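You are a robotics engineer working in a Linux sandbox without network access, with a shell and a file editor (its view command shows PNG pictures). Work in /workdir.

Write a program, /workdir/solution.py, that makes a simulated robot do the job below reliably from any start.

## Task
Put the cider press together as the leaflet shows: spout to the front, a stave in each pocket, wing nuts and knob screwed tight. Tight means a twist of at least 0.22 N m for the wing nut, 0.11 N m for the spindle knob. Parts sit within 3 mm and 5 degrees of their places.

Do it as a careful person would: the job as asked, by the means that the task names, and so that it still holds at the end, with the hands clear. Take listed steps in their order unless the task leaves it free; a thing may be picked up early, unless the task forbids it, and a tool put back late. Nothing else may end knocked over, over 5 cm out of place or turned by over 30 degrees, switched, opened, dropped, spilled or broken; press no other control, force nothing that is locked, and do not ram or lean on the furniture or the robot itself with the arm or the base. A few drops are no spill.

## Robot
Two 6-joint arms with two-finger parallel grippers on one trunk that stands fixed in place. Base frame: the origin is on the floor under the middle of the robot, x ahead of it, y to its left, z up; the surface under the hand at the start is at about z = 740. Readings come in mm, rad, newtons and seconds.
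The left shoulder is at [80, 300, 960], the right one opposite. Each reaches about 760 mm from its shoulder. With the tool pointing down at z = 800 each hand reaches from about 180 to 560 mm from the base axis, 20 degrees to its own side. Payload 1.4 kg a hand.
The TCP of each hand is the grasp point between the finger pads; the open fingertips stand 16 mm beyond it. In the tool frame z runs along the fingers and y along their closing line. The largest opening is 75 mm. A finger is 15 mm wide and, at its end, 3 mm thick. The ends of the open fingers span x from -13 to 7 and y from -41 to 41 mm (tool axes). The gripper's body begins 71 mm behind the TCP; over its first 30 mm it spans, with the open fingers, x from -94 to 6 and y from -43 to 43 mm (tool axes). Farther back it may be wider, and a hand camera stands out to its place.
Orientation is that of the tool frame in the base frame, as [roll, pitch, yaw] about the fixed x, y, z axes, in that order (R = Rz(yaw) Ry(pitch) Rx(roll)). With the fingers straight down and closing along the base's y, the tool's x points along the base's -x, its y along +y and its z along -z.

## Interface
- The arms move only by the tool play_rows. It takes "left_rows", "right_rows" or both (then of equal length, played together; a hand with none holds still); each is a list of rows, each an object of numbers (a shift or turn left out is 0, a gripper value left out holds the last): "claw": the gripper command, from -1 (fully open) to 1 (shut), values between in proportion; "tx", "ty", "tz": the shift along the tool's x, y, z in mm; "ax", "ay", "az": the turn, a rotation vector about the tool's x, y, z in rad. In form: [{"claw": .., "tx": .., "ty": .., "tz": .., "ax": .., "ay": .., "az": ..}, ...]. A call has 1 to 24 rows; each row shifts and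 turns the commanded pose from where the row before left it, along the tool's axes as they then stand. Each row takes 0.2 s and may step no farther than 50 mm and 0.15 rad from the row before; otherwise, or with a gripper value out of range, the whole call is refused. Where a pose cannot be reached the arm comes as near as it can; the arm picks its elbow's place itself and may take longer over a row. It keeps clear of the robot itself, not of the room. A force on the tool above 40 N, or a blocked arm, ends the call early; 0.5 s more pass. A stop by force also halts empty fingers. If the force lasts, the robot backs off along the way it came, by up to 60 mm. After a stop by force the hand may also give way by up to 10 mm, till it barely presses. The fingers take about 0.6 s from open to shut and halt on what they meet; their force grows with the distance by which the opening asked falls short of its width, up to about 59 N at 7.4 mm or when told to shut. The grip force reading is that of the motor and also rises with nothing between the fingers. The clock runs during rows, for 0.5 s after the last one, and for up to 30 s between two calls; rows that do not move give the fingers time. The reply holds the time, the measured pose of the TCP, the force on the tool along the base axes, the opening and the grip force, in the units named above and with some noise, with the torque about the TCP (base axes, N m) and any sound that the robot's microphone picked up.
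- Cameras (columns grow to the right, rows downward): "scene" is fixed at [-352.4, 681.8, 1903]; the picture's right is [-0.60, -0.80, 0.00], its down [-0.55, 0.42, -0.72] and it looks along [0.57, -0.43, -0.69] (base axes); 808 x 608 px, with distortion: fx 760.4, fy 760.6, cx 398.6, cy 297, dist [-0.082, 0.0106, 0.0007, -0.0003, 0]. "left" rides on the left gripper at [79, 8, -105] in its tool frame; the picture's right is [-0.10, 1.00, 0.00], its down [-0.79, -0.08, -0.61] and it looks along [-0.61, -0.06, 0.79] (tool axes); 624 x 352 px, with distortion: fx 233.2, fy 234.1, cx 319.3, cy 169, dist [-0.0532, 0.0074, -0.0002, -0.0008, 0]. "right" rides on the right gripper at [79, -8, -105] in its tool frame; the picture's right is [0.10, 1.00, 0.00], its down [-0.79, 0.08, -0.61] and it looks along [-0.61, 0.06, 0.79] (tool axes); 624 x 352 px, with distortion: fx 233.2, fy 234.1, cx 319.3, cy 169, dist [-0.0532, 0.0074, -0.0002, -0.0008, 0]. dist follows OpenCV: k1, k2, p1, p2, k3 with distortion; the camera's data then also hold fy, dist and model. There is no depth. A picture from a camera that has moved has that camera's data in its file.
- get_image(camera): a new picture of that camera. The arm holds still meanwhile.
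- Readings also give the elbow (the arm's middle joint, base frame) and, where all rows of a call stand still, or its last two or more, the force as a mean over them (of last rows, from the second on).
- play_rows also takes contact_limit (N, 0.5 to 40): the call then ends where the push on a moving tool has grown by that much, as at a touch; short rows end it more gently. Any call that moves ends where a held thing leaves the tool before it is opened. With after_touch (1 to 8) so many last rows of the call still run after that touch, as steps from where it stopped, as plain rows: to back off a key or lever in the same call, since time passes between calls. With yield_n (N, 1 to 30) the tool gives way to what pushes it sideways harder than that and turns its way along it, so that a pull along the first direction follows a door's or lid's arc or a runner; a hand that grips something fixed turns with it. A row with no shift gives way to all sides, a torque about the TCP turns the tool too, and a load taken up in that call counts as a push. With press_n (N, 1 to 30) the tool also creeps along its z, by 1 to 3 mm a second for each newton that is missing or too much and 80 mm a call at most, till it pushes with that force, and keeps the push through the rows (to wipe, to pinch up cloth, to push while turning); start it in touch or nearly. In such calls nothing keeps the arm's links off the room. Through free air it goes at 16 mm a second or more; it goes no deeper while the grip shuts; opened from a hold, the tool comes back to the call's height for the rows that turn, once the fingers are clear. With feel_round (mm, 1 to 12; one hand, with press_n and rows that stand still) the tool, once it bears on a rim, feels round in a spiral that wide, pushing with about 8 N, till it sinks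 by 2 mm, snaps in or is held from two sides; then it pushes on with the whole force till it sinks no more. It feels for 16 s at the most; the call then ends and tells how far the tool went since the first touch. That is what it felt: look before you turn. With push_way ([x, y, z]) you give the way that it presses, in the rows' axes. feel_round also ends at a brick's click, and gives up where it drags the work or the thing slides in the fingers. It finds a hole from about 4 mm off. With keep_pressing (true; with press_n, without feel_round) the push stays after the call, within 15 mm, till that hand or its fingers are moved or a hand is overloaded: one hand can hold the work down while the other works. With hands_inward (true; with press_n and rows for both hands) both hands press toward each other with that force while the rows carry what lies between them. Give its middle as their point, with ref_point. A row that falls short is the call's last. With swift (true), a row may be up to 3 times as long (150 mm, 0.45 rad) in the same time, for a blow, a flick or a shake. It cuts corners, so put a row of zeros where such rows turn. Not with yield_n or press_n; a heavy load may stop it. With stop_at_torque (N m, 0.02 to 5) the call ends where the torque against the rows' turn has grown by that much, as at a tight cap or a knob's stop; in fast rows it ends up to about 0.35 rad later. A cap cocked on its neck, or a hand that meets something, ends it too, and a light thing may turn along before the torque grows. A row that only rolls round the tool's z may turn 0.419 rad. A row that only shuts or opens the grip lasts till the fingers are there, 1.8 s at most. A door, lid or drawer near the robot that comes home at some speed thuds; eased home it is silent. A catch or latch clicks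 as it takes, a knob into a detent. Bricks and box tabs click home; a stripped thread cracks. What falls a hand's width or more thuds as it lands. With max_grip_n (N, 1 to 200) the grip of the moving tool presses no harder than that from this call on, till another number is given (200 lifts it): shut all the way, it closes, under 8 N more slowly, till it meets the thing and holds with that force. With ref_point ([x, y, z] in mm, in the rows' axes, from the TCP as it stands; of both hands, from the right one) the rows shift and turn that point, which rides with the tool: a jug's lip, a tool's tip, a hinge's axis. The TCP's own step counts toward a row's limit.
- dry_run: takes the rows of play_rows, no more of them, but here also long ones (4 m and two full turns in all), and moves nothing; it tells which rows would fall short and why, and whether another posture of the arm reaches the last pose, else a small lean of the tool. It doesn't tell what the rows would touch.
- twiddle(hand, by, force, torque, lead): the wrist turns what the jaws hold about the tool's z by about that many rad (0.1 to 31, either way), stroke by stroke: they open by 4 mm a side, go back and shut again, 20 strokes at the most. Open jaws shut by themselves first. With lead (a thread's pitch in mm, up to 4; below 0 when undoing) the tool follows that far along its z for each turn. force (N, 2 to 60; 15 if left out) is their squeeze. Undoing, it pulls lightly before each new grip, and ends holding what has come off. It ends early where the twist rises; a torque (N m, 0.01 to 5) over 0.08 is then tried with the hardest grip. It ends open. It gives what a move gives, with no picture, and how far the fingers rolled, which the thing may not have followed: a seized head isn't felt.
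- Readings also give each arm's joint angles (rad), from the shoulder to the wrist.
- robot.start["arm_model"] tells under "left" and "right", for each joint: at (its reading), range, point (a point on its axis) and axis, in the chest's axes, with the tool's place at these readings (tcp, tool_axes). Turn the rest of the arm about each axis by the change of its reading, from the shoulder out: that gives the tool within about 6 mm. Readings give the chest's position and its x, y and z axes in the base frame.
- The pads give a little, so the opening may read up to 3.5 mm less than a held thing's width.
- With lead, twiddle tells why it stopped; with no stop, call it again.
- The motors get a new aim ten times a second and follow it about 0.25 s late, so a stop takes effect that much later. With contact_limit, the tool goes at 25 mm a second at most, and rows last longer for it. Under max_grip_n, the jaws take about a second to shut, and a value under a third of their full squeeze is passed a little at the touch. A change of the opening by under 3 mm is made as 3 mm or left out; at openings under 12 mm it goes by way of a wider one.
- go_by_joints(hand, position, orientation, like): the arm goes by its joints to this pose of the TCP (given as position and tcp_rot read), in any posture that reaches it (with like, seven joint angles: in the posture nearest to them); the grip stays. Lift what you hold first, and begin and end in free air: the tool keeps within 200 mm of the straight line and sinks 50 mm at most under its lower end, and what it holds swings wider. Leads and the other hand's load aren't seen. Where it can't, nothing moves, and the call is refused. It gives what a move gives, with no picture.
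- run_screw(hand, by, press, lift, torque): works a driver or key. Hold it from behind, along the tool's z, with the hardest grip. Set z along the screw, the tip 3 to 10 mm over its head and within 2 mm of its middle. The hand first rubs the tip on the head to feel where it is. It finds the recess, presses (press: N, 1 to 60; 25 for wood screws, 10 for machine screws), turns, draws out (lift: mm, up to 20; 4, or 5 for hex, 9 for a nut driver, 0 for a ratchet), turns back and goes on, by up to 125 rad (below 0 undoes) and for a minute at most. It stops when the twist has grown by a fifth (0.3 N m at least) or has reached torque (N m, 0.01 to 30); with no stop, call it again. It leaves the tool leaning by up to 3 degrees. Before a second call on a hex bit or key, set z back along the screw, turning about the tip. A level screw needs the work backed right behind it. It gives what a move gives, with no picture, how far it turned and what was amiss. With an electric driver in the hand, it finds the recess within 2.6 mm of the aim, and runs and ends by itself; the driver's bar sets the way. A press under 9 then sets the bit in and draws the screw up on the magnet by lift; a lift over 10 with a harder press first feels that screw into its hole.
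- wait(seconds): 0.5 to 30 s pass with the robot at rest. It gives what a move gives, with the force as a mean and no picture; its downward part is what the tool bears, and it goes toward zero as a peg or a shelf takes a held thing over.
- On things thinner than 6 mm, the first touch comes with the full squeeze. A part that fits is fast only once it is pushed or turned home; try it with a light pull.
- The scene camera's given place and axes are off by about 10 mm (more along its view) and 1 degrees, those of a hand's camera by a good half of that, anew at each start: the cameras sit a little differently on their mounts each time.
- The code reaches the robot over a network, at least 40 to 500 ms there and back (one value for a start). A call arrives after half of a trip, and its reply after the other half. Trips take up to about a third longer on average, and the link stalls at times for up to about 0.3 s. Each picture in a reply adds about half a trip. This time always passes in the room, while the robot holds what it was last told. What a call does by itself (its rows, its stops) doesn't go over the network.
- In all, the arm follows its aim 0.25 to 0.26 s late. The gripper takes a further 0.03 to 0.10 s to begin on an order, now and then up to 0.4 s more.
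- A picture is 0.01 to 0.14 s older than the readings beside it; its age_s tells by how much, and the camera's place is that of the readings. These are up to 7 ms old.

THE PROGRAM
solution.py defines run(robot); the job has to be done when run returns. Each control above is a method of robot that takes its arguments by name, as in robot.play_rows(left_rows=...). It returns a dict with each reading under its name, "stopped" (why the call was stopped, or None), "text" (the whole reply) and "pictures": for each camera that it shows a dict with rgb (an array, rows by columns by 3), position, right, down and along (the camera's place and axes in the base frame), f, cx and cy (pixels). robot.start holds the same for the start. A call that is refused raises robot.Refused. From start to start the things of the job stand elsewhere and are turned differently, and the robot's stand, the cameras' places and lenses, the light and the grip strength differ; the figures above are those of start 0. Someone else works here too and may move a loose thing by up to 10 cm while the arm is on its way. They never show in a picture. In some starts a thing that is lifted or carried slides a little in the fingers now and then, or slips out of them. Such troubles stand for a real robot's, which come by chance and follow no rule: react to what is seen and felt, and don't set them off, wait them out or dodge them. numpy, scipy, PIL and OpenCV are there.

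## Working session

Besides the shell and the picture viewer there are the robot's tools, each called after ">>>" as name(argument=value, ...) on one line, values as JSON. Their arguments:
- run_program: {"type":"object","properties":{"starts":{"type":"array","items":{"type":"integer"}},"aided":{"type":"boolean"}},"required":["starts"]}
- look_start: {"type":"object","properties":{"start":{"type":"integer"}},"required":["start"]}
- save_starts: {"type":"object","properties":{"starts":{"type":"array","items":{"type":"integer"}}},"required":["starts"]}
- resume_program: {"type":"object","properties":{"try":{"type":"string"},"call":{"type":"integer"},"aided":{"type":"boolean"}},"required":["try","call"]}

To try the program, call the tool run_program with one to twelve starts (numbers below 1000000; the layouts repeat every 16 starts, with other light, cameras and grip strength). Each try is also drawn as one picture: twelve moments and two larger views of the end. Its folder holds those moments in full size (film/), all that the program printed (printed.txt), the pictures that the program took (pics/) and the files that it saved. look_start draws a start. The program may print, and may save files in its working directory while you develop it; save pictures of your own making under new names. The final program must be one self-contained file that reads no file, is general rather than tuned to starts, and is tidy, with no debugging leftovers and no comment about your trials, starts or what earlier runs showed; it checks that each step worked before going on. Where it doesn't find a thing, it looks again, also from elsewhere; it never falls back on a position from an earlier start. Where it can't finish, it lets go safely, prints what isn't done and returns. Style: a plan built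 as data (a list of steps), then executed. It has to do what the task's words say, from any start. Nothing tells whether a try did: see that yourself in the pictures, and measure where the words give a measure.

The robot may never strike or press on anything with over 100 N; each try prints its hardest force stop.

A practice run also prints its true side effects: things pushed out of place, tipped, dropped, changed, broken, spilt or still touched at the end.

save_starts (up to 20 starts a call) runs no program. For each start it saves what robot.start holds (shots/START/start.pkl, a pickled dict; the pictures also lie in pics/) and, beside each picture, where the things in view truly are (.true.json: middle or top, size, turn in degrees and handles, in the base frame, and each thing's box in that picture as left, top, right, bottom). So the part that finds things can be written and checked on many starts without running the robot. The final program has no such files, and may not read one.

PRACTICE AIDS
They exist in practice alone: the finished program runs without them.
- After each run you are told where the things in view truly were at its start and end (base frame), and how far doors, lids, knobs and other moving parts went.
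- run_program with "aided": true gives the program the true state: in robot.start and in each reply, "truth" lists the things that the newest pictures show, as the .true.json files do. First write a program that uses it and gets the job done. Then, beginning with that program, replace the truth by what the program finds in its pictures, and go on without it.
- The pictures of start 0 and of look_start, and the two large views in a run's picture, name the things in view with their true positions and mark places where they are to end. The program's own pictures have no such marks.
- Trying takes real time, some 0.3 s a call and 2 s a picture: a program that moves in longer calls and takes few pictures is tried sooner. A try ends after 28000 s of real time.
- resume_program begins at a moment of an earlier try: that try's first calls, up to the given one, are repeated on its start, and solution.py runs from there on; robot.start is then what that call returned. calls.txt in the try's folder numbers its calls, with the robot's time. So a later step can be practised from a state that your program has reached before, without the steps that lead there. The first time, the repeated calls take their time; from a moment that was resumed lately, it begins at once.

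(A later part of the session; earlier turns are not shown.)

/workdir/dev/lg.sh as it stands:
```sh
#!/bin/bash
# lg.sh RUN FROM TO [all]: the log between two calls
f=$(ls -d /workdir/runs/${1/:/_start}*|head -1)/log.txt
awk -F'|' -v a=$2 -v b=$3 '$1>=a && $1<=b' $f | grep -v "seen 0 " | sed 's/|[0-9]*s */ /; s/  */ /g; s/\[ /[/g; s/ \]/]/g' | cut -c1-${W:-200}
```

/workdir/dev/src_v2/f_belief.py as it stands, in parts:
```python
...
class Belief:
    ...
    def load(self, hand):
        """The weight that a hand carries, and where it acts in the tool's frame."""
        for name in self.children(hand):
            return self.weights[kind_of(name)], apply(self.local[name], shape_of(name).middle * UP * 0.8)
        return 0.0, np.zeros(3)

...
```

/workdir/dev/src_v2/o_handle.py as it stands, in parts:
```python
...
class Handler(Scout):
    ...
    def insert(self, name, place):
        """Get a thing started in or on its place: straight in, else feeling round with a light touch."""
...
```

```bash
cd /workdir; cat src/h_sight.py
```

```text
# ---------------------------------------------------------------- seeing and finding things

FLAT = spread((12, 12, 0.15), (0.1, 0.1, 12))
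# How things may lie: their pose over the spot they rest on, the period of their yaw, and the doubt about the pose.
RESTS = {kind: [(np.eye(4), period * DEG, FLAT)] for kind, period in dict(
    base=0, pan=360, wheel=90, hoop=0, plate=0, knob=0, nut=180, rack=360, rest=180, cradle=180, stave=180,
    washer=0).items()}
RESTS["leaflet"] = [(np.eye(4), 0, spread((12, 12, 2), (0.5, 1, 12)))]
RESTS["nut"].append((shift(0, 5, 9.4) @ turn(0, PI / 2), 2 * PI, spread((12, 2, 12), (30, 12, 30))))
RESTS["stave"].append((shift(-50, 0, 4.6) @ turn(1, PI / 2), PI, spread((0.5, 12, 12), (12, 0.5, 0.5))))
RESTS["yoke"] = [(shift(z=4), PI, spread((12, 12, 6), (8, 3, 12))),
                 (shift(-31, 0, 24) @ turn(1, PI / 2), 2 * PI, spread((10, 12, 12), (12, 6, 6)))]
# The heights above the table at which a fallen thing may lie, on or against another, and what they add to the doubt.
FLOORS = ((0, spread(0, 0)), (10, spread(12, 14)), (25, spread(2, 1)))
# A pose for a sought thing: how much speaks for it, the doubt about it, and what the thing is then on.
Guess = collections.namedtuple("Guess", "merit pose doubt parent")
SURE, BEYOND_DOUBT, PAR, COLOUR, SHAKY = 3.0, 200.0, 0.5, 0.5, spread(1.5, 0.5)
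PERCHED, CREPT = spread(1.2, (2, 2, 4)), spread(1.2, 0.8)
# These stand about square to the robot.
SQUARE_YAWS = {"base": degrees(-10, 10, 10), "leaflet": degrees(-24, 24, 6)}


@functools.lru_cache(None)
def sought_shape(kind, held):
    """A thing as it is sought: with what it holds, and the leaflet with the bare table at its foot."""
    pieces = list(SHAPES[kind].pieces)
    for name in held:
        pieces += [(apply(CONTENTS[kind][name], points), faces, stuff) for points, faces, stuff in shape_of(name).pieces]
    if kind == "leaflet":
        pieces.append(block((-45, -2), (-205, 205), (-1, 0), "table"))
    return Shape(pieces, SHAPES[kind].marks)


class View:
    """A picture from one camera, by which the belief is corrected and in which things are sought."""

    def __init__(self, belief, camera, data):
        self.belief, self.camera, self.picture, self.fits = belief, camera + " camera", Picture(data), {}
        self.picture.table_tint, self.joints = belief.table_tints.get(self.camera), dict(belief.joints)
        self.robot = [item for name, item in belief.shapes(self.camera).items() if name not in belief.things()]

    @property
    def eye(self):
        """The camera's pose, by all that is known now, even if its arm has moved on."""
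        belief, hand = self.belief, self.belief.parent[self.camera]
        if hand is None or belief.joints[hand] is self.joints[hand]:
            return belief.pose(self.camera)
        return belief.links_at(hand, self.joints[hand])[-1] @ belief.local[self.camera]

    def others(self, *names):
        back = inv(self.eye)
        return self.robot + [(shape_of(name), back @ self.belief.pose(name))
                             for name in self.belief.things() if name not in names]

    def fit_mount(self, hand):
        """Learn where the camera sits from its own wide open gripper."""
        pose, slopes, cov = self.belief.relation(hand, self.camera)
        fit = best_fit(self.picture, gripper_wire(hand), pose, cov, tries=8000, keep=6)
        if fit.support > 0.6:
            self.belief.accept(fit, slopes, cov)
        return fit.support > 0.6

    def match(self, name, least=0.45, reach=None, slack=None, odds=5.0):
        """Fit one thing near where it is believed to be, and learn from the fit if it holds.

        Slack is the covariance of a shift that the thing may or may not have had.  It is taken on if it improves
        the score by the odds.
        """
        pose, slopes, cov = self.belief.relation(name, self.camera)

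        def fitted(doubt):
            given = self.picture, shape_of(name), pose, doubt, self.others(name)
            fit = Fit(*given, reach=reach) if reach else best_fit(*given)
            fit.good = fit.seen >= 8 and fit.support > least + 1.5 / fit.seen and fit.surprise < 30
            return fit

        fit = fitted(cov)
        if slack is None and fit.surprise >= 30 and fit.support > least + 0.1:
            slack, odds = CREPT, 0.0
        if slack is not None:
            loose = fitted(cov + slack)
            better = loose.good and loose.score(least) > fit.score(least) + odds
            if better and not self.belief.clashes(name, self.eye @ loose.pose):
                self.belief.loosen(name, slack)
                fit, cov = loose, cov + slack
        if fit.good:
            self.belief.accept(fit, slopes, cov)
        self.fits[name] = fit
        return fit.good

    def size_of(self, name):
        """How large a thing stands in the picture, in pixels."""
        points = apply(inv(self.eye) @ self.belief.pose(name), shape_of(name).cloud())
        pixels = self.picture.project(points)
        pixels = pixels[self.picture.shows(pixels) & (points[:, 2] > 20)]
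        return length(np.ptp(pixels, axis=0)) if len(pixels) else 0.0

    def correct(self, wanted=(), skip=(), most=4):
        """Match the largest of the things in view, and then the wanted ones."""
        sizes = {name: self.size_of(name) for name in self.belief.things()
                 if name not in (*wanted, *skip, "leaflet")}
        for name in sorted(sizes, key=sizes.get, reverse=True)[:most + 3]:
            if most and sizes[name] > 25:
                most -= self.match(name)
        for name in wanted:
            self.match(name)

    def ground(self, area, height, step):
        """A level grid over an area: its points, their pixels, and which of them the picture shows."""
        grid = np.stack(np.meshgrid(*(np.arange(*span, step) for span in area), [height], indexing="ij"), -1)[:, :, 0]
        points = apply(inv(self.eye), grid)
        pixels = self.picture.project(points)
        return grid, pixels, self.picture.shows(pixels) & (points[..., 2] > 20)

    def hidden(self):
        return cv2.dilate((paint(self.picture, self.robot) >= 0).astype(np.uint8), np.ones((5, 5))) > 0

    def table_pixels(self):
        """The rows and columns of a grid over the inner part of the table top."""
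        _, pixels, shown = self.ground(self.belief.table * 0.8 + self.belief.table.mean(1)[:, None] * 0.2, TABLE, 4)
        return tuple(pixels[shown].astype(int).T[::-1])

    def learn_tint(self):
        """Learn how this camera shows the table top; all other colours are told beside that one."""
        seen = self.picture.tints[self.table_pixels()][~self.hidden[self.table_pixels()]]
        usual = np.abs(seen - np.median(seen, 0))[:, :2].max(1) < 0.06
        self.picture.table_tint = self.belief.table_tints[self.camera] = np.median(seen[usual], 0)

    def tint(self):
        """Each pixel's tints beside those of the table top around it."""
        tint = self.picture.tints - self.picture.table_tint
        bare = np.zeros(tint.shape[:2], np.float32)
        bare[self.table_pixels()] = 1
        small, local = tint[::6, ::6], 0
        bare = (cv2.dilate(bare, np.ones((9, 9))) * ~self.hidden)[::6, ::6]
        for width in (16, 8):
            weight = (bare * np.exp(-0.5 * (((small - local) / np.float32((0.025, 0.03, 0.25))) ** 2).sum(2)))[..., None]
            local = (cv2.GaussianBlur(small * weight, (0, 0), width) + 0.01 * local) / (
                cv2.GaussianBlur(weight, (0, 0), width)[..., None] + 0.01)
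        return tint - cv2.resize(local, self.picture.size)

    def chances(self):
        return stuff_chances(self.tint)

    def find_table(self):
        """Learn how far the table top reaches."""
        grid, pixels, shown = self.ground(((100, 1300), (-1000, 1100)), TABLE, 10)
        top = cv2.morphologyEx(((sample(self.chances[0], pixels) > 0.5) & shown).astype(np.uint8), cv2.MORPH_OPEN,
                               np.ones((4, 4)))
        _, labels, stats, _ = cv2.connectedComponentsWithStats(top)
        inner = np.unique(labels[(np.abs(grid[..., :2] - (550, 50)) < (200, 450)).all(2)])
        points = grid[np.isin(labels, inner[inner > 0])]
        self.belief.table = np.percentile(points[:, :2], (0.3, 99.7), axis=0).T

    def over_table(self):
        """Which pixels have the table top behind them and no piece of the robot in front."""
        camera, (width, height) = self.eye, self.picture.size
        rays = self.picture.rays(np.mgrid[1.5:height:4, 1.5:width:4][::-1].transpose(1, 2, 0)) @ camera[:3, :3].T
        spots = camera[:2, 3] + rays[:, :2] * ((TABLE - camera[2, 3]) / np.minimum(rays[:, 2], -1e-3))[:, None]
        inside = (np.abs(spots - self.belief.table.mean(1)) < np.ptp(self.belief.table, axis=1) / 2).all(1)
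        inside = cv2.resize(inside.reshape(len(np.arange(1.5, height, 4)), -1).astype(np.uint8), (width, height))
        return (inside > 0) & ~self.hidden

    def evidence(self, shape, others):
        """For each stuff of a shape, how much each pixel speaks for it beside the others; and which pixels lie open."""
        known, speaks = cv2.dilate(paint(self.picture, others[len(self.robot):]), np.ones((3, 3))), {}
        explained = np.take_along_axis(self.chances, np.maximum(known, 0)[None], 0)[0]
        for stuff in set(map(STUFFS.index, shape.stuffs)):
            own = self.chances[stuff]
            worth = np.where(known >= 0, np.maximum(own - explained, 0), 1.5 * own - 0.5 * self.chances[0] - 0.5)
            speaks[stuff] = (worth * self.over_table).astype(np.float32)
        return speaks, (known < 0) & self.over_table

    def slide(self, shape, pose, evidence, reach):
        """The best level shift of a pose by colour, within reach: its worth, the pose, and the open pixels on it."""
        speaks, free = evidence
        camera = self.eye
        seen = inv(camera) @ pose
        middle = apply(seen, shape.middle)
        margin = math.ceil(reach * self.picture.focal[0] / max(middle[2], 50))
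        pixels = self.picture.project(apply(seen, shape.points))
        low = np.clip(pixels.min(0), -margin, self.picture.size).astype(int)
        size = np.clip(pixels.max(0) + 2, 0, self.picture.size + margin).astype(int) - low
        if size.min() < 2:
            return -np.inf, pose, 0, 0
        canvas = paint(self.picture, [(shape, seen)], low, size)
        cut = np.float32([[1, 0, margin - low[0]], [0, 1, margin - low[1]]])
        worth = np.zeros((2 * margin + 1,) * 2)
        for stuff in speaks:
            window = cv2.warpAffine(speaks[stuff], cut, size + 2 * margin, flags=cv2.INTER_NEAREST)
            worth += cv2.matchTemplate(window, (canvas == stuff).astype(np.float32), cv2.TM_CCORR)
        best = np.array(np.unravel_index(worth.argmax(), worth.shape)[::-1])
        cut[:, 2] -= best
        open_ = cv2.warpAffine(free.astype(np.uint8), cut, size, flags=cv2.INTER_NEAREST)[canvas >= 0].sum()
        ray = camera[:3, :3] @ self.picture.rays(self.picture.project(middle) + best - margin)[0]
        was = apply(pose, shape.middle)
        now = camera[:3, 3] + ray * (was[2] - camera[2, 3]) / min(ray[2], -0.05)
        return worth.max(), shift(*(now - was)) @ pose, open_, (canvas >= 0).sum()

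    def spots(self, shape, evidence, area, height, most):
        """Where in an area the most of a shape's colours lie."""
        step = shape.radius / 8
        grid, pixels, shown = self.ground(area, height, step)
        main = STUFFS.index(shape.stuffs[0])
        mass = cv2.GaussianBlur(np.maximum(sample(evidence[0][main], pixels), 0) * shown, (0, 0), 3.5)
        out = []
        while len(out) < most and mass.max() > 0.03:
            out.append(grid.reshape(-1, 3)[mass.argmax()])
            mass[np.linalg.norm(grid - out[-1], axis=2) < shape.radius] = 0
        return out

    def guesses(self, kind, shape, evidence, area, floor):
        """Poses on a floor at which the colours speak for a shape, each with the doubt about it."""
        spots = self.spots(shape, evidence, area, floor + shape.middle[2] / 2, 4)
        for rest, period, doubt in RESTS[kind]:
            rough, tried = [], []
            for spot, yaw in itertools.product(spots, SQUARE_YAWS.get(kind, np.arange(0, period + 0.01, 0.21))):
                pose = stand(0, 0, floor, yaw) @ rest
                pose[:2, 3] += spot[:2] - apply(pose, shape.middle)[:2]
                rough.append(self.slide(shape, pose, evidence, 0.7 * shape.radius + 5)[:2])
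            for worth, pose in sorted(rough, key=lambda item: -item[0]):
                if len(tried) < 5 and worth > 0 and all(np.greater(gap(pose, p), (10, 0.3)).any() for p in tried):
                    tried.append(pose)
                    yield self.slide(shape, pose, evidence, 0.2 * shape.radius)[1], doubt


class Search:
    """The search for a thing in some views: each gives guesses by its colours, and all together weigh them."""

    def __init__(self, belief, name):
        self.belief, self.name, self.kind = belief, name, kind_of(name)
        self.held = tuple(child for child in CONTENTS.get(name, ()) if belief.parent.get(child, name) == name)
        self.shape, self.views, self.guesses = sought_shape(self.kind, self.held), [], []

    def add(self, view):
        """Weigh the guesses in one more view."""
        others = view.others(self.name, *self.held)
        self.views.insert(0, (view, view.evidence(self.shape, others), others))
        self.guesses = [self.weigh(guess, self.views[:1]) for guess in self.guesses]

    def scan(self, view, area=None, floors=FLOORS[:1]):
        """Take in the guesses that one of the views gives within an area."""
        views, area = sorted(self.views, key=lambda item: item[0] is not view), self.belief.table if area is None else area
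        for height, give in floors:
            for pose, doubt in view.guesses(self.kind, self.shape, views[0][1], area, TABLE + height):
                if not any(self.alike(pose, other.pose) for other in self.guesses if other.merit > SURE):
                    guess = self.weigh(Guess(0.0, pose, (doubt + give) / 4, None), views)
                    if guess.merit > -SURE and not self.floats(guess.pose):
                        self.guesses.append(guess)

    def propose(self, parent, local, doubt):
        self.guesses.append(self.weigh(Guess(0.0, self.belief.pose(parent) @ local, doubt, parent), self.views))

    def alike(self, pose, other):
        shape = shape_of(self.name)
        return shape.distances(apply(inv(other) @ pose, shape.cloud())).max() < 5

    def floats(self, pose):
        """Whether a thing at a pose would lie in the table, or above it with nothing under it."""
        shape = shape_of(self.name)
        height = apply(pose, shape.points)[:, 2].min() - TABLE
        room = Room(self.belief, "left", [self.name, *self.held], False)
        return height < -8 or height > 6 and room.distances(apply(pose, shape.cloud())).min() > 6

    def weigh(self, guess, views):
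        """A guess, refined view by view and with the merit that their edges and colours add."""
        merit, pose, doubt, parent = guess
        for view, evidence, others in views:
            if merit < -SURE:
                break
            eye = view.eye
            fit = best_fit(view.picture, self.shape, inv(eye) @ pose, doubt + SHAKY, others, 1000, 2)
            if fit.seen >= 6:
                worth, _, open_, whole = view.slide(self.shape, eye @ fit.pose, evidence, 0)
                merit += fit.score(PAR - COLOUR * (worth - 0.3 * open_) / max(open_, 0.45 * whole, 1))
                if fit.support > 0.4:
                    gain = doubt @ np.linalg.inv(doubt + SHAKY + spread(0.02, 0.01))
                    left = np.linalg.inv(np.linalg.inv(doubt + SHAKY + spread(0.02, 0.01)) + FIT_TRUST * fit.info)
                    pose, doubt = pose @ step_of(gain @ fit.offset), doubt - gain @ (doubt - left @ gain.T)
        return Guess(merit, pose, doubt, parent)

    def best(self):
        """The guess with the most merit, if that is enough."""
        guesses = sorted((guess for guess in self.guesses if guess.merit > SURE), key=lambda guess: -guess.merit)
        return next((guess for guess in guesses if not self.belief.clashes(self.name, guess.pose)), None)

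    def settle(self):
        """The belief takes over the best guess; the answer says whether there is one."""
        belief, name, guess = self.belief, self.name, self.best()
        if guess is None:
            return False
        self.guesses = [other for other in self.guesses if not self.alike(other.pose, guess.pose)]
        belief.add(name, guess.parent, inv(belief.pose(guess.parent)) @ guess.pose, 4 * guess.doubt)
        if guess.parent is None:
            belief.loosen(name, spread((200, 200, 0) if len(self.views) == 1 else (2, 2, 0), 0), shift(*guess.pose[:3, 3]))
        for child in self.held:
            belief.add(child, name, CONTENTS[name][child], spread((0.6, 0.6, 0.3), (0.5, 0.5, 1)))
        for member in (name, *self.held):
            self.views[0][0].match(member, 0.35, 1.2)
        return True
```

```bash
cd /workdir; ls runs/045_start114 | grep -vE "^[vpc][0-9]{4}.pkl"; W=260 dev/lg.sh 045:121 318 340 | grep -vE "(ok|NO) sup|lag" | head -60; grep -h "other arm" runs/0[34]*/log.txt | wc -l; grep -l "other arm" runs/0[34]*/log.txt
```

```text
calls.txt
film
film.png
log.txt
pics
printed.txt
solution.py
318 play 3 r [298.1 -349.9 1088.8] F[0.2 0.6 -0.3] T[0.02, 0.02, 0.05] w75.1
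318 travel left
319 play 18 l [500.7 56. 907.9] F[-1.3 2.3 -1.4] T[-0.02, 0.04, -0.02] w8.9
320 hold stave 7 left True [0. -0.1 0.1] [0. -0.1 0.1]
321 play 4 l [509.5 39.4 889.5] F[-0.7 1.1 -0.2] T[-0.02, -0.01, 0.0] w8.9
322 hold stave 7 left True [-0. -0.1 0.2] [0.1 -0.1 0.1]
323 play 24 r [319.5 7. 1027.1] F[0.7 0.3 0.6] T[-0.03, -0.01, 0.01] w75.1 right hand out of reach, approached as far as the arm can: row 21 (row 21: the arm would meet the other arm; short by 10.0 mm and 0.017 rad)
324 play 1 l [507.9 40.1 886.4] F[-7.5 6.3 -1.6] T[-0.05, -0.01, -0.04] w8.9
324 off stave 7 [1.7 1.5 19.7] [0.2 -0.4 -0.2]
325 play 1 l [510.6 39.3 889.3] F[1.7 -0.5 -0.8] T[0.03, -0.02, -0.02] w8.9
325 off stave 7 [-2.2 0.2 22.6] [-0.1 0.4 0.]
326 play 1 l [509.7 41.1 887.] F[0.8 -1.3 1.1] T[0.02, 0.02, 0.02] w8.9
326 off stave 7 [0.2 0.8 20.3] [0.1 -0. -0.]
327 play 6 l [510.6 40.8 880.8] F[1. -0.3 0.9] T[0.02, 0.04, 0.05] w8.9
327 off stave 7 [-0.7 -0.1 14.1] [-0.1 0.1 0.1]
327 off stave 7 [-0.7 -0.1 14.1] [-0.1 0.1 0.1]
328 play 5 l [510.1 40.6 869.2] F[0.2 -0.7 1.4] T[-0.02, 0.01, 0.03] w8.9
328 off stave 7 [-0.2 -0.5 2.6] [-0.2 0.2 0.1]
328 off stave 7 [-0.2 -0.5 2.6] [-0.2 0.2 0.1]
329 hold stave 7 right False [0. -0.1 0.2] [0.1 -0.1 0.1]
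329 off stave 7 [-0.2 -0.5 2.6] [-0.2 0.2 0.1]
330 play 1 l [509.9 39.8 866.6] F[0.2 -1.1 0.8] T[-0.04, -0.03, -0.06] w8.9
331 play 1 l [509.2 40.5 865.7] F[1.8 -2.4 0.1] T[0.02, -0.03, 0.0] w21.8
332 play 6 l [506.9 40.2 868.2] F[0.5 0.5 -0.5] T[0.02, -0.02, -0.01] w21.8 left hand out of reach, approached as far as the arm can: row 1 (row 1: the arm would meet the other arm; short by 7.0 mm and 0.0 rad)
333 off stave 7 [0.1 -0. 0.] [-0. 0.1 2.]
334 wait 0 {'seconds': 0.5} l [507. 40.2 868.3] F[-0.3 0.4 -0.8] T[-0.03, 0.01, 0.0] w21.8 r [319.4 6.9 1026.6] F[-0.8 -0.4 0.5] T[-0.01, 0.01, -0.01] w75.1
334 CHECKPOINT 9 
334 FETCH stave 8 left w 10 tilt 25 at [479.3 254.1 745.8]
334 travel left
335 play 19 l [507. 40.1 868.4] F[0.4 -0.7 0.] T[-0.03, 0.01, -0.01] w21.8 left hand out of reach, approached as far as the arm can: row 1 (row 1: the arm would meet the other arm; short by 18.0 mm and 0.0 rad)
335 MISHAP the left arm was stopped on its way: None
336 play 6 l [507. 40. 868.5] F[0.6 -0.3 -0.8] T[0.0, -0.04, -0.03] w21.8 left hand out of reach, approached as far as the arm can: row 1 (row 1: the arm would meet the other arm; short by 16.0 mm and 0.0 rad)
336 INSPECT stave 8
337 play 24 l [507.5 39.8 871.3] F[0.5 0.1 -0.6] T[0.03, 0.0, -0.01] w75.1 left hand out of reach, approached as far as the arm can: row 1 (row 1: the arm would meet the other arm; short by 17.0 mm and 0.0 rad)
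338 play 24 r [341.2 195.2 839.] F[-1. -1.9 1.5] T[0.03, -0.03, 0.01] w75.1
339 play 2 r [341.2 195.2 839.1] F[-1. -1.4 0.8] T[0.02, -0.03, 0.02] w75.1
340 play 3 r [344. 199.6 843.9] F[-1. -0.7 0.3] T[-0.02, -0.01, -0.02] w75.1
5
runs/045_start121/log.txt
```

```bash
cd /workdir; cat dev/t18.py; cat dev/t66.py; sed -n 1,84p src/c_hand.py | grep -nE "LIMBS|TRUNK|GRIPPER_BODY|FINGERTIP" 
```

```text
"""Dry planning of a whole layout with the real Job logic and stubbed motion."""
import sys;sys.path.insert(0,'dev')
from t26 import *
import time,os
cv2.setNumThreads(1)
ti=lambda T:round(math.degrees(math.acos(min(1,-T[2,2]))))
class Dry(Job):
    def __init__(s,B):
        s.belief=B;s.grips={};s.seated,s.free_seats,s.failed,s.at_work=[],{},[],None;s.out='';s.last=None
        o=Transfers.search
        if not hasattr(o,'orig'):
            def se(T,*a):
                r=o(T,*a)
                if r and T.held is None:Dry.cost=r.cost
                return r
            se.orig=o;Transfers.search=se
    def fetch(s,n,h,g):
        B=s.belief;T=B.pose(n)@g.pose;s.t=ti(T)
        s.out+=f" {n[-1] if 'stave' in n else n[:2]}:{h[0]}w{g.width:.0f}{'L' if gap(g.pose,g.settled)[1]>.01 else ''}t{ti(T)}c{Dry.cost:.0f}"
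        s.q=B.joints[h];B.joints[h]=B.joints_to_read(h,moved(T,lift_for(B,n)*UP));B.tools={};B.parent[n]=h;B.local[n]=inv(g.settled);s.grips[h]=g
    def put(s,n,p):
        B=s.belief;h=B.parent[n];t=ti(s.tool_for(n,p));s.grips.pop(h);B.joints[h]=s.q;B.tools={}
        s.out+=(f'/{t}' if abs(t-s.t)>2 else '')+(f"d{p.drop}" if p.drop and 'stave' in n else '')+(f"@{yaw_of(shift())+math.degrees(math.atan2(p.pose[1,3],p.pose[0,3])):.0f}" if 'stave' in n and p.final else '')+('' if p.final else '>' if p.parent is None else '>>')
        B.parent[n]=p.parent;B.local[n]=shift(z=-p.drop)@p.pose if not p.final else p.pose@shift(z=-p.drop)
        if p.final and lean_of(B.local[n])>0.01 and not PLAN_OF[kind_of(n)].torque:
            st=PLAN_OF[kind_of(n)];seat=min(st.seats,key=lambda q:length(q[:3,3]-p.pose[:3,3]));B.local[n]=seat@turn(2,yaw_of(inv(seat)@p.pose))
    def drag(s,n,h,tool,pull):
        s.out+=' [drag %s t%d %.0f]'%(h[0],ti(tool),length(pull));s.belief.local[n]=moved(s.belief.local[n],pull*(1-10/length(pull)))
    def inspect(s,n):return True
    def find(s,n):raise Mishap('unknown '+n)
    def screw_down(s,n,seat,t):
        h,tilt,a=find_sweep(s.belief,n,seat);s.out+=f'~{h[0]}{len(a)*5}'
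PLAN_OF={st.name:st for st in PLAN}
def force(J,st):
    B=J.belief;J.grips={};seats=J.free_seats.setdefault(st.name,list(st.seats))
    n=J.at_work if J.at_work and kind_of(J.at_work)==st.name and J.at_work not in J.seated else min((n for n in PARTS if kind_of(n)==st.name and n not in J.seated),key=lambda n:B.pose(n)[0,3])
    B.parent[n]=st.on;B.local[n]=seats.pop(0);J.seated.append(n)
    if st.name=='pan' and B.parent['yoke'] is None and abs(B.middle('yoke')[0]-B.pose('base')[0,3])<110:B.parent['yoke']='cradle';B.local['yoke']=shift(z=9.2)
def plan(s,show=None,stop=None,B=None):
    J=Dry(B or load(s));t0=time.time()
    for k,st in enumerate(PLAN):
        J.failed,J.at_work=[],None
        if k==stop:n=J.choose(st);return J.belief,n,seat_places(st,J.next_seats(st))
        if show and st.name not in show:force(J,st);continue
        try:J.fit(st)
        except Mishap as e:J.out+=f' FAIL{k}({str(e)[:24]})';force(J,st)
    print(f'{s}:',J.out,'%.0fs'%(time.time()-t0),flush=True)
if __name__=='__main__':
  for s in map(int,sys.argv[1:]):plan(s,os.environ.get('ONLY','').split() or None)
"""t66.py RUN: the believed offsets of pan, hoop, plate from the base at each checkpoint."""
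import sys;sys.path.insert(0,'/workdir/dev')
from show import *
np.set_printoptions(precision=1,suppress=True,linewidth=200,floatmode='fixed')
for run in sys.argv[1:]:
  for f in sorted(glob.glob(rundir(run)+'/c*.pkl')):
    n,k,d=pickle.load(open(f,'rb'));B=d['belief']
    if k in (11,12,13,15,19):
        print(run,n,k,'base',B.pose('base')[:3,3],*[f"{m} {(inv(B.pose('base'))@B.pose(m))[:3,3]} sd{np.sqrt(np.diag(B.relation(m,'base')[2]))[:2].max():.1f}" for m in ('pan','hoop','plate','yoke') if B.parent[m] in ('base','pan')])
14:FINGERTIP = 16.0
62:GRIPPER_BODY = boxes("black", ((-94, 7), (-44, 44), (-101, -62)))
64:LIMBS = {1: boxes("black", ((-36, 36), (-42, 42), (-36, 300))),
70:TRUNK = boxes("black", ((-100, 172), (-447, 447), (783, 860)), ((-85, 15), (-45, 45), (860, 1500)),
```

```bash
cd /workdir; for s in 114 117 126; do echo == $s; awk '/PUT hoop/{p=1} p{print} /CHECKPOINT 11/{if(p)exit}' runs/045_start$s/log.txt | grep -vE "(ok|NO) sup|lag" | sed -E 's/\|[0-9]+s//; s/ +/ /g; s/T\[[^]]*\]//' | tail -22 | cut -c1-140; done; python dev/t66.py 045:114 045:117 045:126 045:121 | cut -c1-220
```

```text
== 114
381 hold hoop left True [-0.6 -0. 0.4] [-0.4 -0. -0.5]
382 play 23 r [ 409.8 -86.2 1031.4] F[-0.1 -0.3 -0.3]  w75.0
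383 hold hoop right True [-1.4 0.1 1.3] [-0.5 0.2 -0.4]
384 play 2 l [442.2 64.5 897.5] F[ 0. -0.4 -1.8]  w12.3
384 off hoop [ 1.8 1.8 16. ] [ 0.4 -0.3 -0. ]
385 play 1 l [438.4 65.9 893. ] F[-2.4 0.2 -3.5]  w12.3
385 off hoop [-0.9 -1.7 10. ] [-0.5 0.3 -0.1]
386 play 1 l [439.5 65.6 893.6] F[ 0.5 -0.4 -2.5]  w12.3
386 off hoop [-0.2 -0.8 11. ] [-0.4 -0. -0.1]
387 play 6 l [441.2 65.4 889.4] F[-0.3 -0.1 -2.5]  w12.3
387 off hoop [0.4 0.9 7.4] [ 0.1 -0.3 -0.1]
388 play 24 l [440.1 66.4 884.9] F[-5.5 1.5 -2.7]  w12.3
389 play 1 l [440.4 66.7 885.1] F[-1.4 0.5 -2.5]  w12.3
389 off hoop [-1.9 0.6 2.2] [-0.4 0.5 0.4]
389 off hoop [-1.9 0.6 2.2] [-0.4 0.5 0.4]
390 hold hoop right True [-1.8 0.1 1.1] [-0.5 -0.5 -0.3]
390 off hoop [-1.2 0.4 2.9] [-0.6 -0.3 0.5]
391 play 1 l [443. 66.7 886.5] F[-5.4 2.2 -1.3]  w22.2
392 play 6 l [447.3 82.8 933.5] F[-0.5 -0.7 -0.3]  w22.2
393 off hoop [-1.8 1.7 -7.8] [ 0.3 -0.2 0.1]
394 wait 0 {'seconds': 0.5} l [447.4 82.8 933.7] F[ 0.2 -0.2 -0.5]  w22.2 r [ 409.9 -86.3 1031.2] F[-0.3 -0.7 -0.5] T[-0.03, -0.03, -0.02] w
394 CHECKPOINT 11 
== 117
423 play 24 l [569.8 50.5 929.6] F[-0.9 -0.3 -1.5]  w14.1
424 play 3 l [574.9 46.9 913.7] F[ 0.3 -0.1 -2.4]  w14.1
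425 hold hoop left True [-0.4 -0.1 0.4] [-0.5 0.1 -0.4]
426 play 4 l [575.9 50.9 891.9] F[ 0. 0.1 -2.3]  w14.1
427 hold hoop left True [-0.5 -0.2 0.2] [-0.5 -0. -0.4]
428 play 21 r [561.2 -92.4 887.5] F[-1.3 -0.6 -0.2]  w74.9
429 hold hoop right True [-1.8 -0.2 4.8] [-0.6 -0.6 0.3]
430 play 1 l [574.5 54.4 890.6] F[-0.5 -0.4 -4.9]  w14.1
430 off hoop [ 0.9 -0.3 10.3] [-0.1 -0.1 0.1]
431 play 5 l [573.4 54. 884.9] F[ 2.7 -1.2 -1.5]  w14.1
431 off hoop [0.4 0.6 4.6] [-0.1 -0.1 0.2]
431 off hoop [0.4 0.6 4.6] [-0.1 -0.1 0.2]
432 play 2 l [573. 53.4 882.7] F[-8. 3.7 -2.8]  w14.1
432 off hoop [0.1 0.2 2.3] [-0.2 -0.1 0.1]
432 off hoop [0.1 0.2 2.3] [-0.2 -0.1 0.1]
433 hold hoop right True [-2.2 -0.1 4.6] [-0.6 -0.7 0.2]
433 off hoop [0.2 0.2 2.8] [-0.3 -0.2 0.1]
434 play 1 l [573. 54.5 882.8] F[-0.2 -0.2 -0.4]  w23.0
435 play 5 l [557.6 62.6 929.1] F[ 1.8 0.3 -0.5]  w23.0
436 off hoop [ 1. 2.3 -7.6] [ 0. -0.1 -1.2]
437 wait 0 {'seconds': 0.5} l [557.6 62.6 929.1] F[ 1. -0.5 -0.8]  w23.0 r [561.3 -92.2 887.4] F[-0.5 0.3 0.2] T[0.0, 0.01, -0.02] w74.9
437 CHECKPOINT 11 
== 126
353 play 2 l [425.9 96.8 911.6] F[ 0.9 0.5 -2.6]  w12.2
354 hold hoop left True [-0.1 -0.1 0. ] [-0.2 0. -0.2]
355 play 4 l [425.2 98.3 892. ] F[ 0.3 -0.4 -1.2]  w12.2
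356 hold hoop left True [ 0. -0.1 -0.1] [-0.1 0. -0.1]
357 play 24 r [338.6 -34.6 887.8] F[ 0.2 0.6 -0.4]  w74.9
358 play 1 r [338.6 -34.6 887.8] F[-0.9 -0.5 0.3]  w74.9
359 hold hoop right True [-0.1 0. 1.3] [-0.2 -0.2 -0.1]
360 play 1 l [425.9 98.3 890.4] F[-4.2 2. -2.2]  w12.2
360 off hoop [ 0.3 -0.4 13.2] [-0. -0.1 0.2]
361 play 7 l [425.7 97.6 883.4] F[-0.1 -0.9 -1.7]  w12.2
361 off hoop [ 0.2 -0.7 6.1] [-0.1 -0.1 0.2]
361 off hoop [ 0.2 -0.7 6.1] [-0.1 -0.1 0.2]
362 play 3 l [427.4 97.4 880.2] F[-2.9 1.9 -1.3]  w12.2
362 off hoop [ 1.1 -2.3 2.9] [-0.5 -0.3 0.1]
362 off hoop [ 1.1 -2.3 2.9] [-0.5 -0.3 0.1]
363 hold hoop right True [-0.4 0. 1.5] [-0.2 -0.4 -0. ]
363 off hoop [ 1.6 -2.9 3.1] [-0.6 -0.4 0. ]
364 play 1 l [427.9 96.2 881.7] F[-0.6 0.7 -0.1]  w22.4
365 play 6 l [412.5 102.7 928.5] F[ 0.2 -0.4 -0.7]  w22.4
366 off hoop [ 0.6 -2.3 -7.5] [0. 0. 0.3]
367 wait 0 {'seconds': 0.5} l [412.6 102.6 928.6] F[ 1.2 -0.5 -0.8]  w22.4 r [338.3 -34.6 887.5] F[-0.4 0. 0.3] T[-0.03, -0.01, -0.03] w74.9
367 CHECKPOINT 11 
045:114 394 11 base [501.2  47.6 740.1] pan [ 0.2  1.4 26.1] sd0.3 hoop [  1.6   3.2 111.9] sd0.4
045:114 454 12 base [502.0  47.1 740.1] pan [ 0.2  1.1 26.1] sd0.1 hoop [  1.5   3.3 111.9] sd0.1 plate [ 0.6  0.9 47.2] sd0.4
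045:114 482 13 base [502.1  46.9 740.1] pan [ 0.2  1.1 26.1] sd0.1 hoop [  1.5   3.3 112.0] sd0.1 plate [ 0.6  0.9 47.2] sd0.4 yoke [  0.1  -0.3 157.9] sd0.5
045:114 527 15 base [502.3  46.8 740.1] pan [ 0.2  1.1 26.1] sd0.1 hoop [  1.6   3.3 111.9] sd0.1 plate [ 0.7  1.0 47.2] sd0.4 yoke [ -0.1  -0.6 157.9] sd0.2
045:114 1005 19 base [506.6  44.9 740.2] pan [ 0.1  1.1 26.1] sd0.1 hoop [  1.8   3.4 112.0] sd0.1 plate [ 0.7  1.0 47.2] sd0.4 yoke [ -0.1  -0.9 157.7] sd0.1
045:117 437 11 base [598.5  99.8 740.3] pan [-0.4  0.8 25.8] sd0.1 hoop [  0.1   3.1 111.9] sd0.4
045:117 488 12 base [599.1 100.1 740.3] pan [-0.4  0.8 25.8] sd0.1 hoop [  0.1   3.4 111.9] sd0.2 plate [-0.1  0.4 47.1] sd0.6
045:117 537 13 base [599.3 100.0 740.3] pan [-0.5  0.8 25.8] sd0.1 hoop [  0.2   3.5 111.8] sd0.2 plate [-0.1  0.5 47.1] sd0.6 yoke [  0.4   0.0 158.0] sd0.5
045:117 590 15 base [599.4 100.0 740.3] pan [-0.5  0.8 25.8] sd0.1 hoop [  0.3   3.6 111.8] sd0.1 plate [-0.1  0.5 47.1] sd0.6 yoke [  0.5  -0.8 157.7] sd0.2
045:117 1370 19 base [601.7 101.6 740.3] pan [-0.6  0.8 25.9] sd0.1 hoop [  0.5   3.2 111.8] sd0.1 plate [-0.2  0.4 47.2] sd0.6 yoke [  0.3  -0.4 157.5] sd0.1
045:126 367 11 base [449.5 144.3 740.1] pan [ 1.0 -0.5 25.9] sd0.1 hoop [  2.7  -2.0 112.2] sd0.3
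045:126 398 12 base [449.5 144.3 740.1] pan [ 1.0 -0.5 25.9] sd0.1 hoop [  3.3  -2.3 111.9] sd0.2 plate [ 2.2 -0.7 47.3] sd0.5
045:126 426 13 base [454.8 142.7 740.1] pan [ 1.0 -0.6 25.9] sd0.1 hoop [  3.1  -2.2 113.1] sd0.5 plate [ 1.8 -1.2 47.6] sd0.4 yoke [ -0.8   0.3 157.8] sd0.4
045:126 481 15 base [454.7 142.7 740.1] pan [ 1.0 -0.5 26.0] sd0.1 hoop [  4.2  -2.1 112.0] sd0.2 plate [ 1.8 -1.1 47.6] sd0.4 yoke [ -0.8   0.5 157.6] sd0.2
045:126 959 19 base [455.5 142.9 740.2] pan [ 1.0 -0.4 26.0] sd0.1 hoop [  3.9  -2.0 112.0] sd0.1 plate [ 1.7 -1.0 47.9] sd0.3 yoke [ -0.7   0.4 157.6] sd0.1
045:121 397 11 base [545.3  -0.3 739.7] pan [ 0.1  0.6 25.8] sd0.3 hoop [  1.0   1.5 112.9] sd0.4
045:121 467 12 base [545.3  -0.3 739.8] pan [-0.1  0.3 25.9] sd0.3 hoop [  0.2   1.0 112.5] sd0.3 plate [ 1.0  0.4 47.1] sd0.4
045:121 496 13 base [545.5  -0.2 739.8] pan [ 0.1  0.4 25.9] sd0.3 hoop [  0.3   1.1 112.5] sd0.2 plate [ 1.1  0.5 47.1] sd0.4 yoke [  0.2   0.4 157.9] sd0.5
045:121 543 15 base [545.7  -0.2 739.8] pan [ 0.0  0.5 25.8] sd0.2 hoop [  0.3   1.1 112.3] sd0.1 plate [ 1.1  0.5 47.1] sd0.4 yoke [  0.5   0.3 158.0] sd0.2
045:121 1119 19 base [546.0  -0.1 739.9] pan [ 0.1  0.7 25.9] sd0.1 hoop [  0.6   1.2 112.2] sd0.1 plate [ 1.2  0.6 47.1] sd0.4 yoke [  0.7   0.2 157.7] sd0.1
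```

```bash
cd /workdir; cat > dev/t70.py <<'E'
import sys;sys.path.insert(0,'/workdir/dev')
from show import *
for d in sorted(glob.glob('runs/04[0-5]_*')):
    c=sorted(glob.glob(d+'/c*.pkl'))
    if not c: continue
    n,k,D=pickle.load(open(c[-1],'rb'));B=D['belief']
    if k>12 and hasattr(B,'weights'):print(d,k,{a:round(float(b),2) for a,b in B.weights.items() if a in('pan','hoop','plate','yoke','wheel')})
E
python dev/t70.py
```

```text
runs/040_start100 13 {'pan': 4.66, 'hoop': 2.45, 'plate': 1.32, 'yoke': 3.74, 'wheel': 3.0}
runs/040_start101 16 {'pan': 5.44, 'hoop': 3.1, 'plate': 1.13, 'yoke': 4.49, 'wheel': 3.0}
runs/040_start102 19 {'pan': 4.22, 'hoop': 2.42, 'plate': 1.02, 'yoke': 4.4, 'wheel': 2.98}
runs/040_start103 16 {'pan': 4.79, 'hoop': 3.33, 'plate': 1.37, 'yoke': 3.5, 'wheel': 3.0}
runs/040_start107 16 {'pan': 6.02, 'hoop': 3.14, 'plate': 1.39, 'yoke': 4.05, 'wheel': 3.0}
runs/040_start110 19 {'pan': 5.84, 'hoop': 3.03, 'plate': 1.56, 'yoke': 2.99, 'wheel': 3.34}
runs/040_start111 19 {'pan': 4.62, 'hoop': 3.11, 'plate': 1.15, 'yoke': 3.31, 'wheel': 1.43}
runs/040_start99 19 {'pan': 5.15, 'hoop': 2.51, 'plate': 0.9, 'yoke': 3.09, 'wheel': 2.09}
runs/044_start103 19 {'pan': 4.79, 'hoop': 3.33, 'plate': 1.37, 'yoke': 3.5, 'wheel': 2.71}
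runs/045_start114 19 {'pan': 4.85, 'hoop': 3.06, 'plate': 1.02, 'yoke': 3.48, 'wheel': 2.44}
runs/045_start117 19 {'pan': 5.13, 'hoop': 2.64, 'plate': 1.63, 'yoke': 3.74, 'wheel': 2.05}
runs/045_start119 13 {'pan': 5.09, 'hoop': 2.12, 'plate': 0.94, 'yoke': 3.51, 'wheel': 3.0}
runs/045_start121 19 {'pan': 4.29, 'hoop': 2.25, 'plate': 0.83, 'yoke': 3.32, 'wheel': 2.04}
runs/045_start126 19 {'pan': 6.14, 'hoop': 3.01, 'plate': 1.17, 'yoke': 2.87, 'wheel': 2.74}
```

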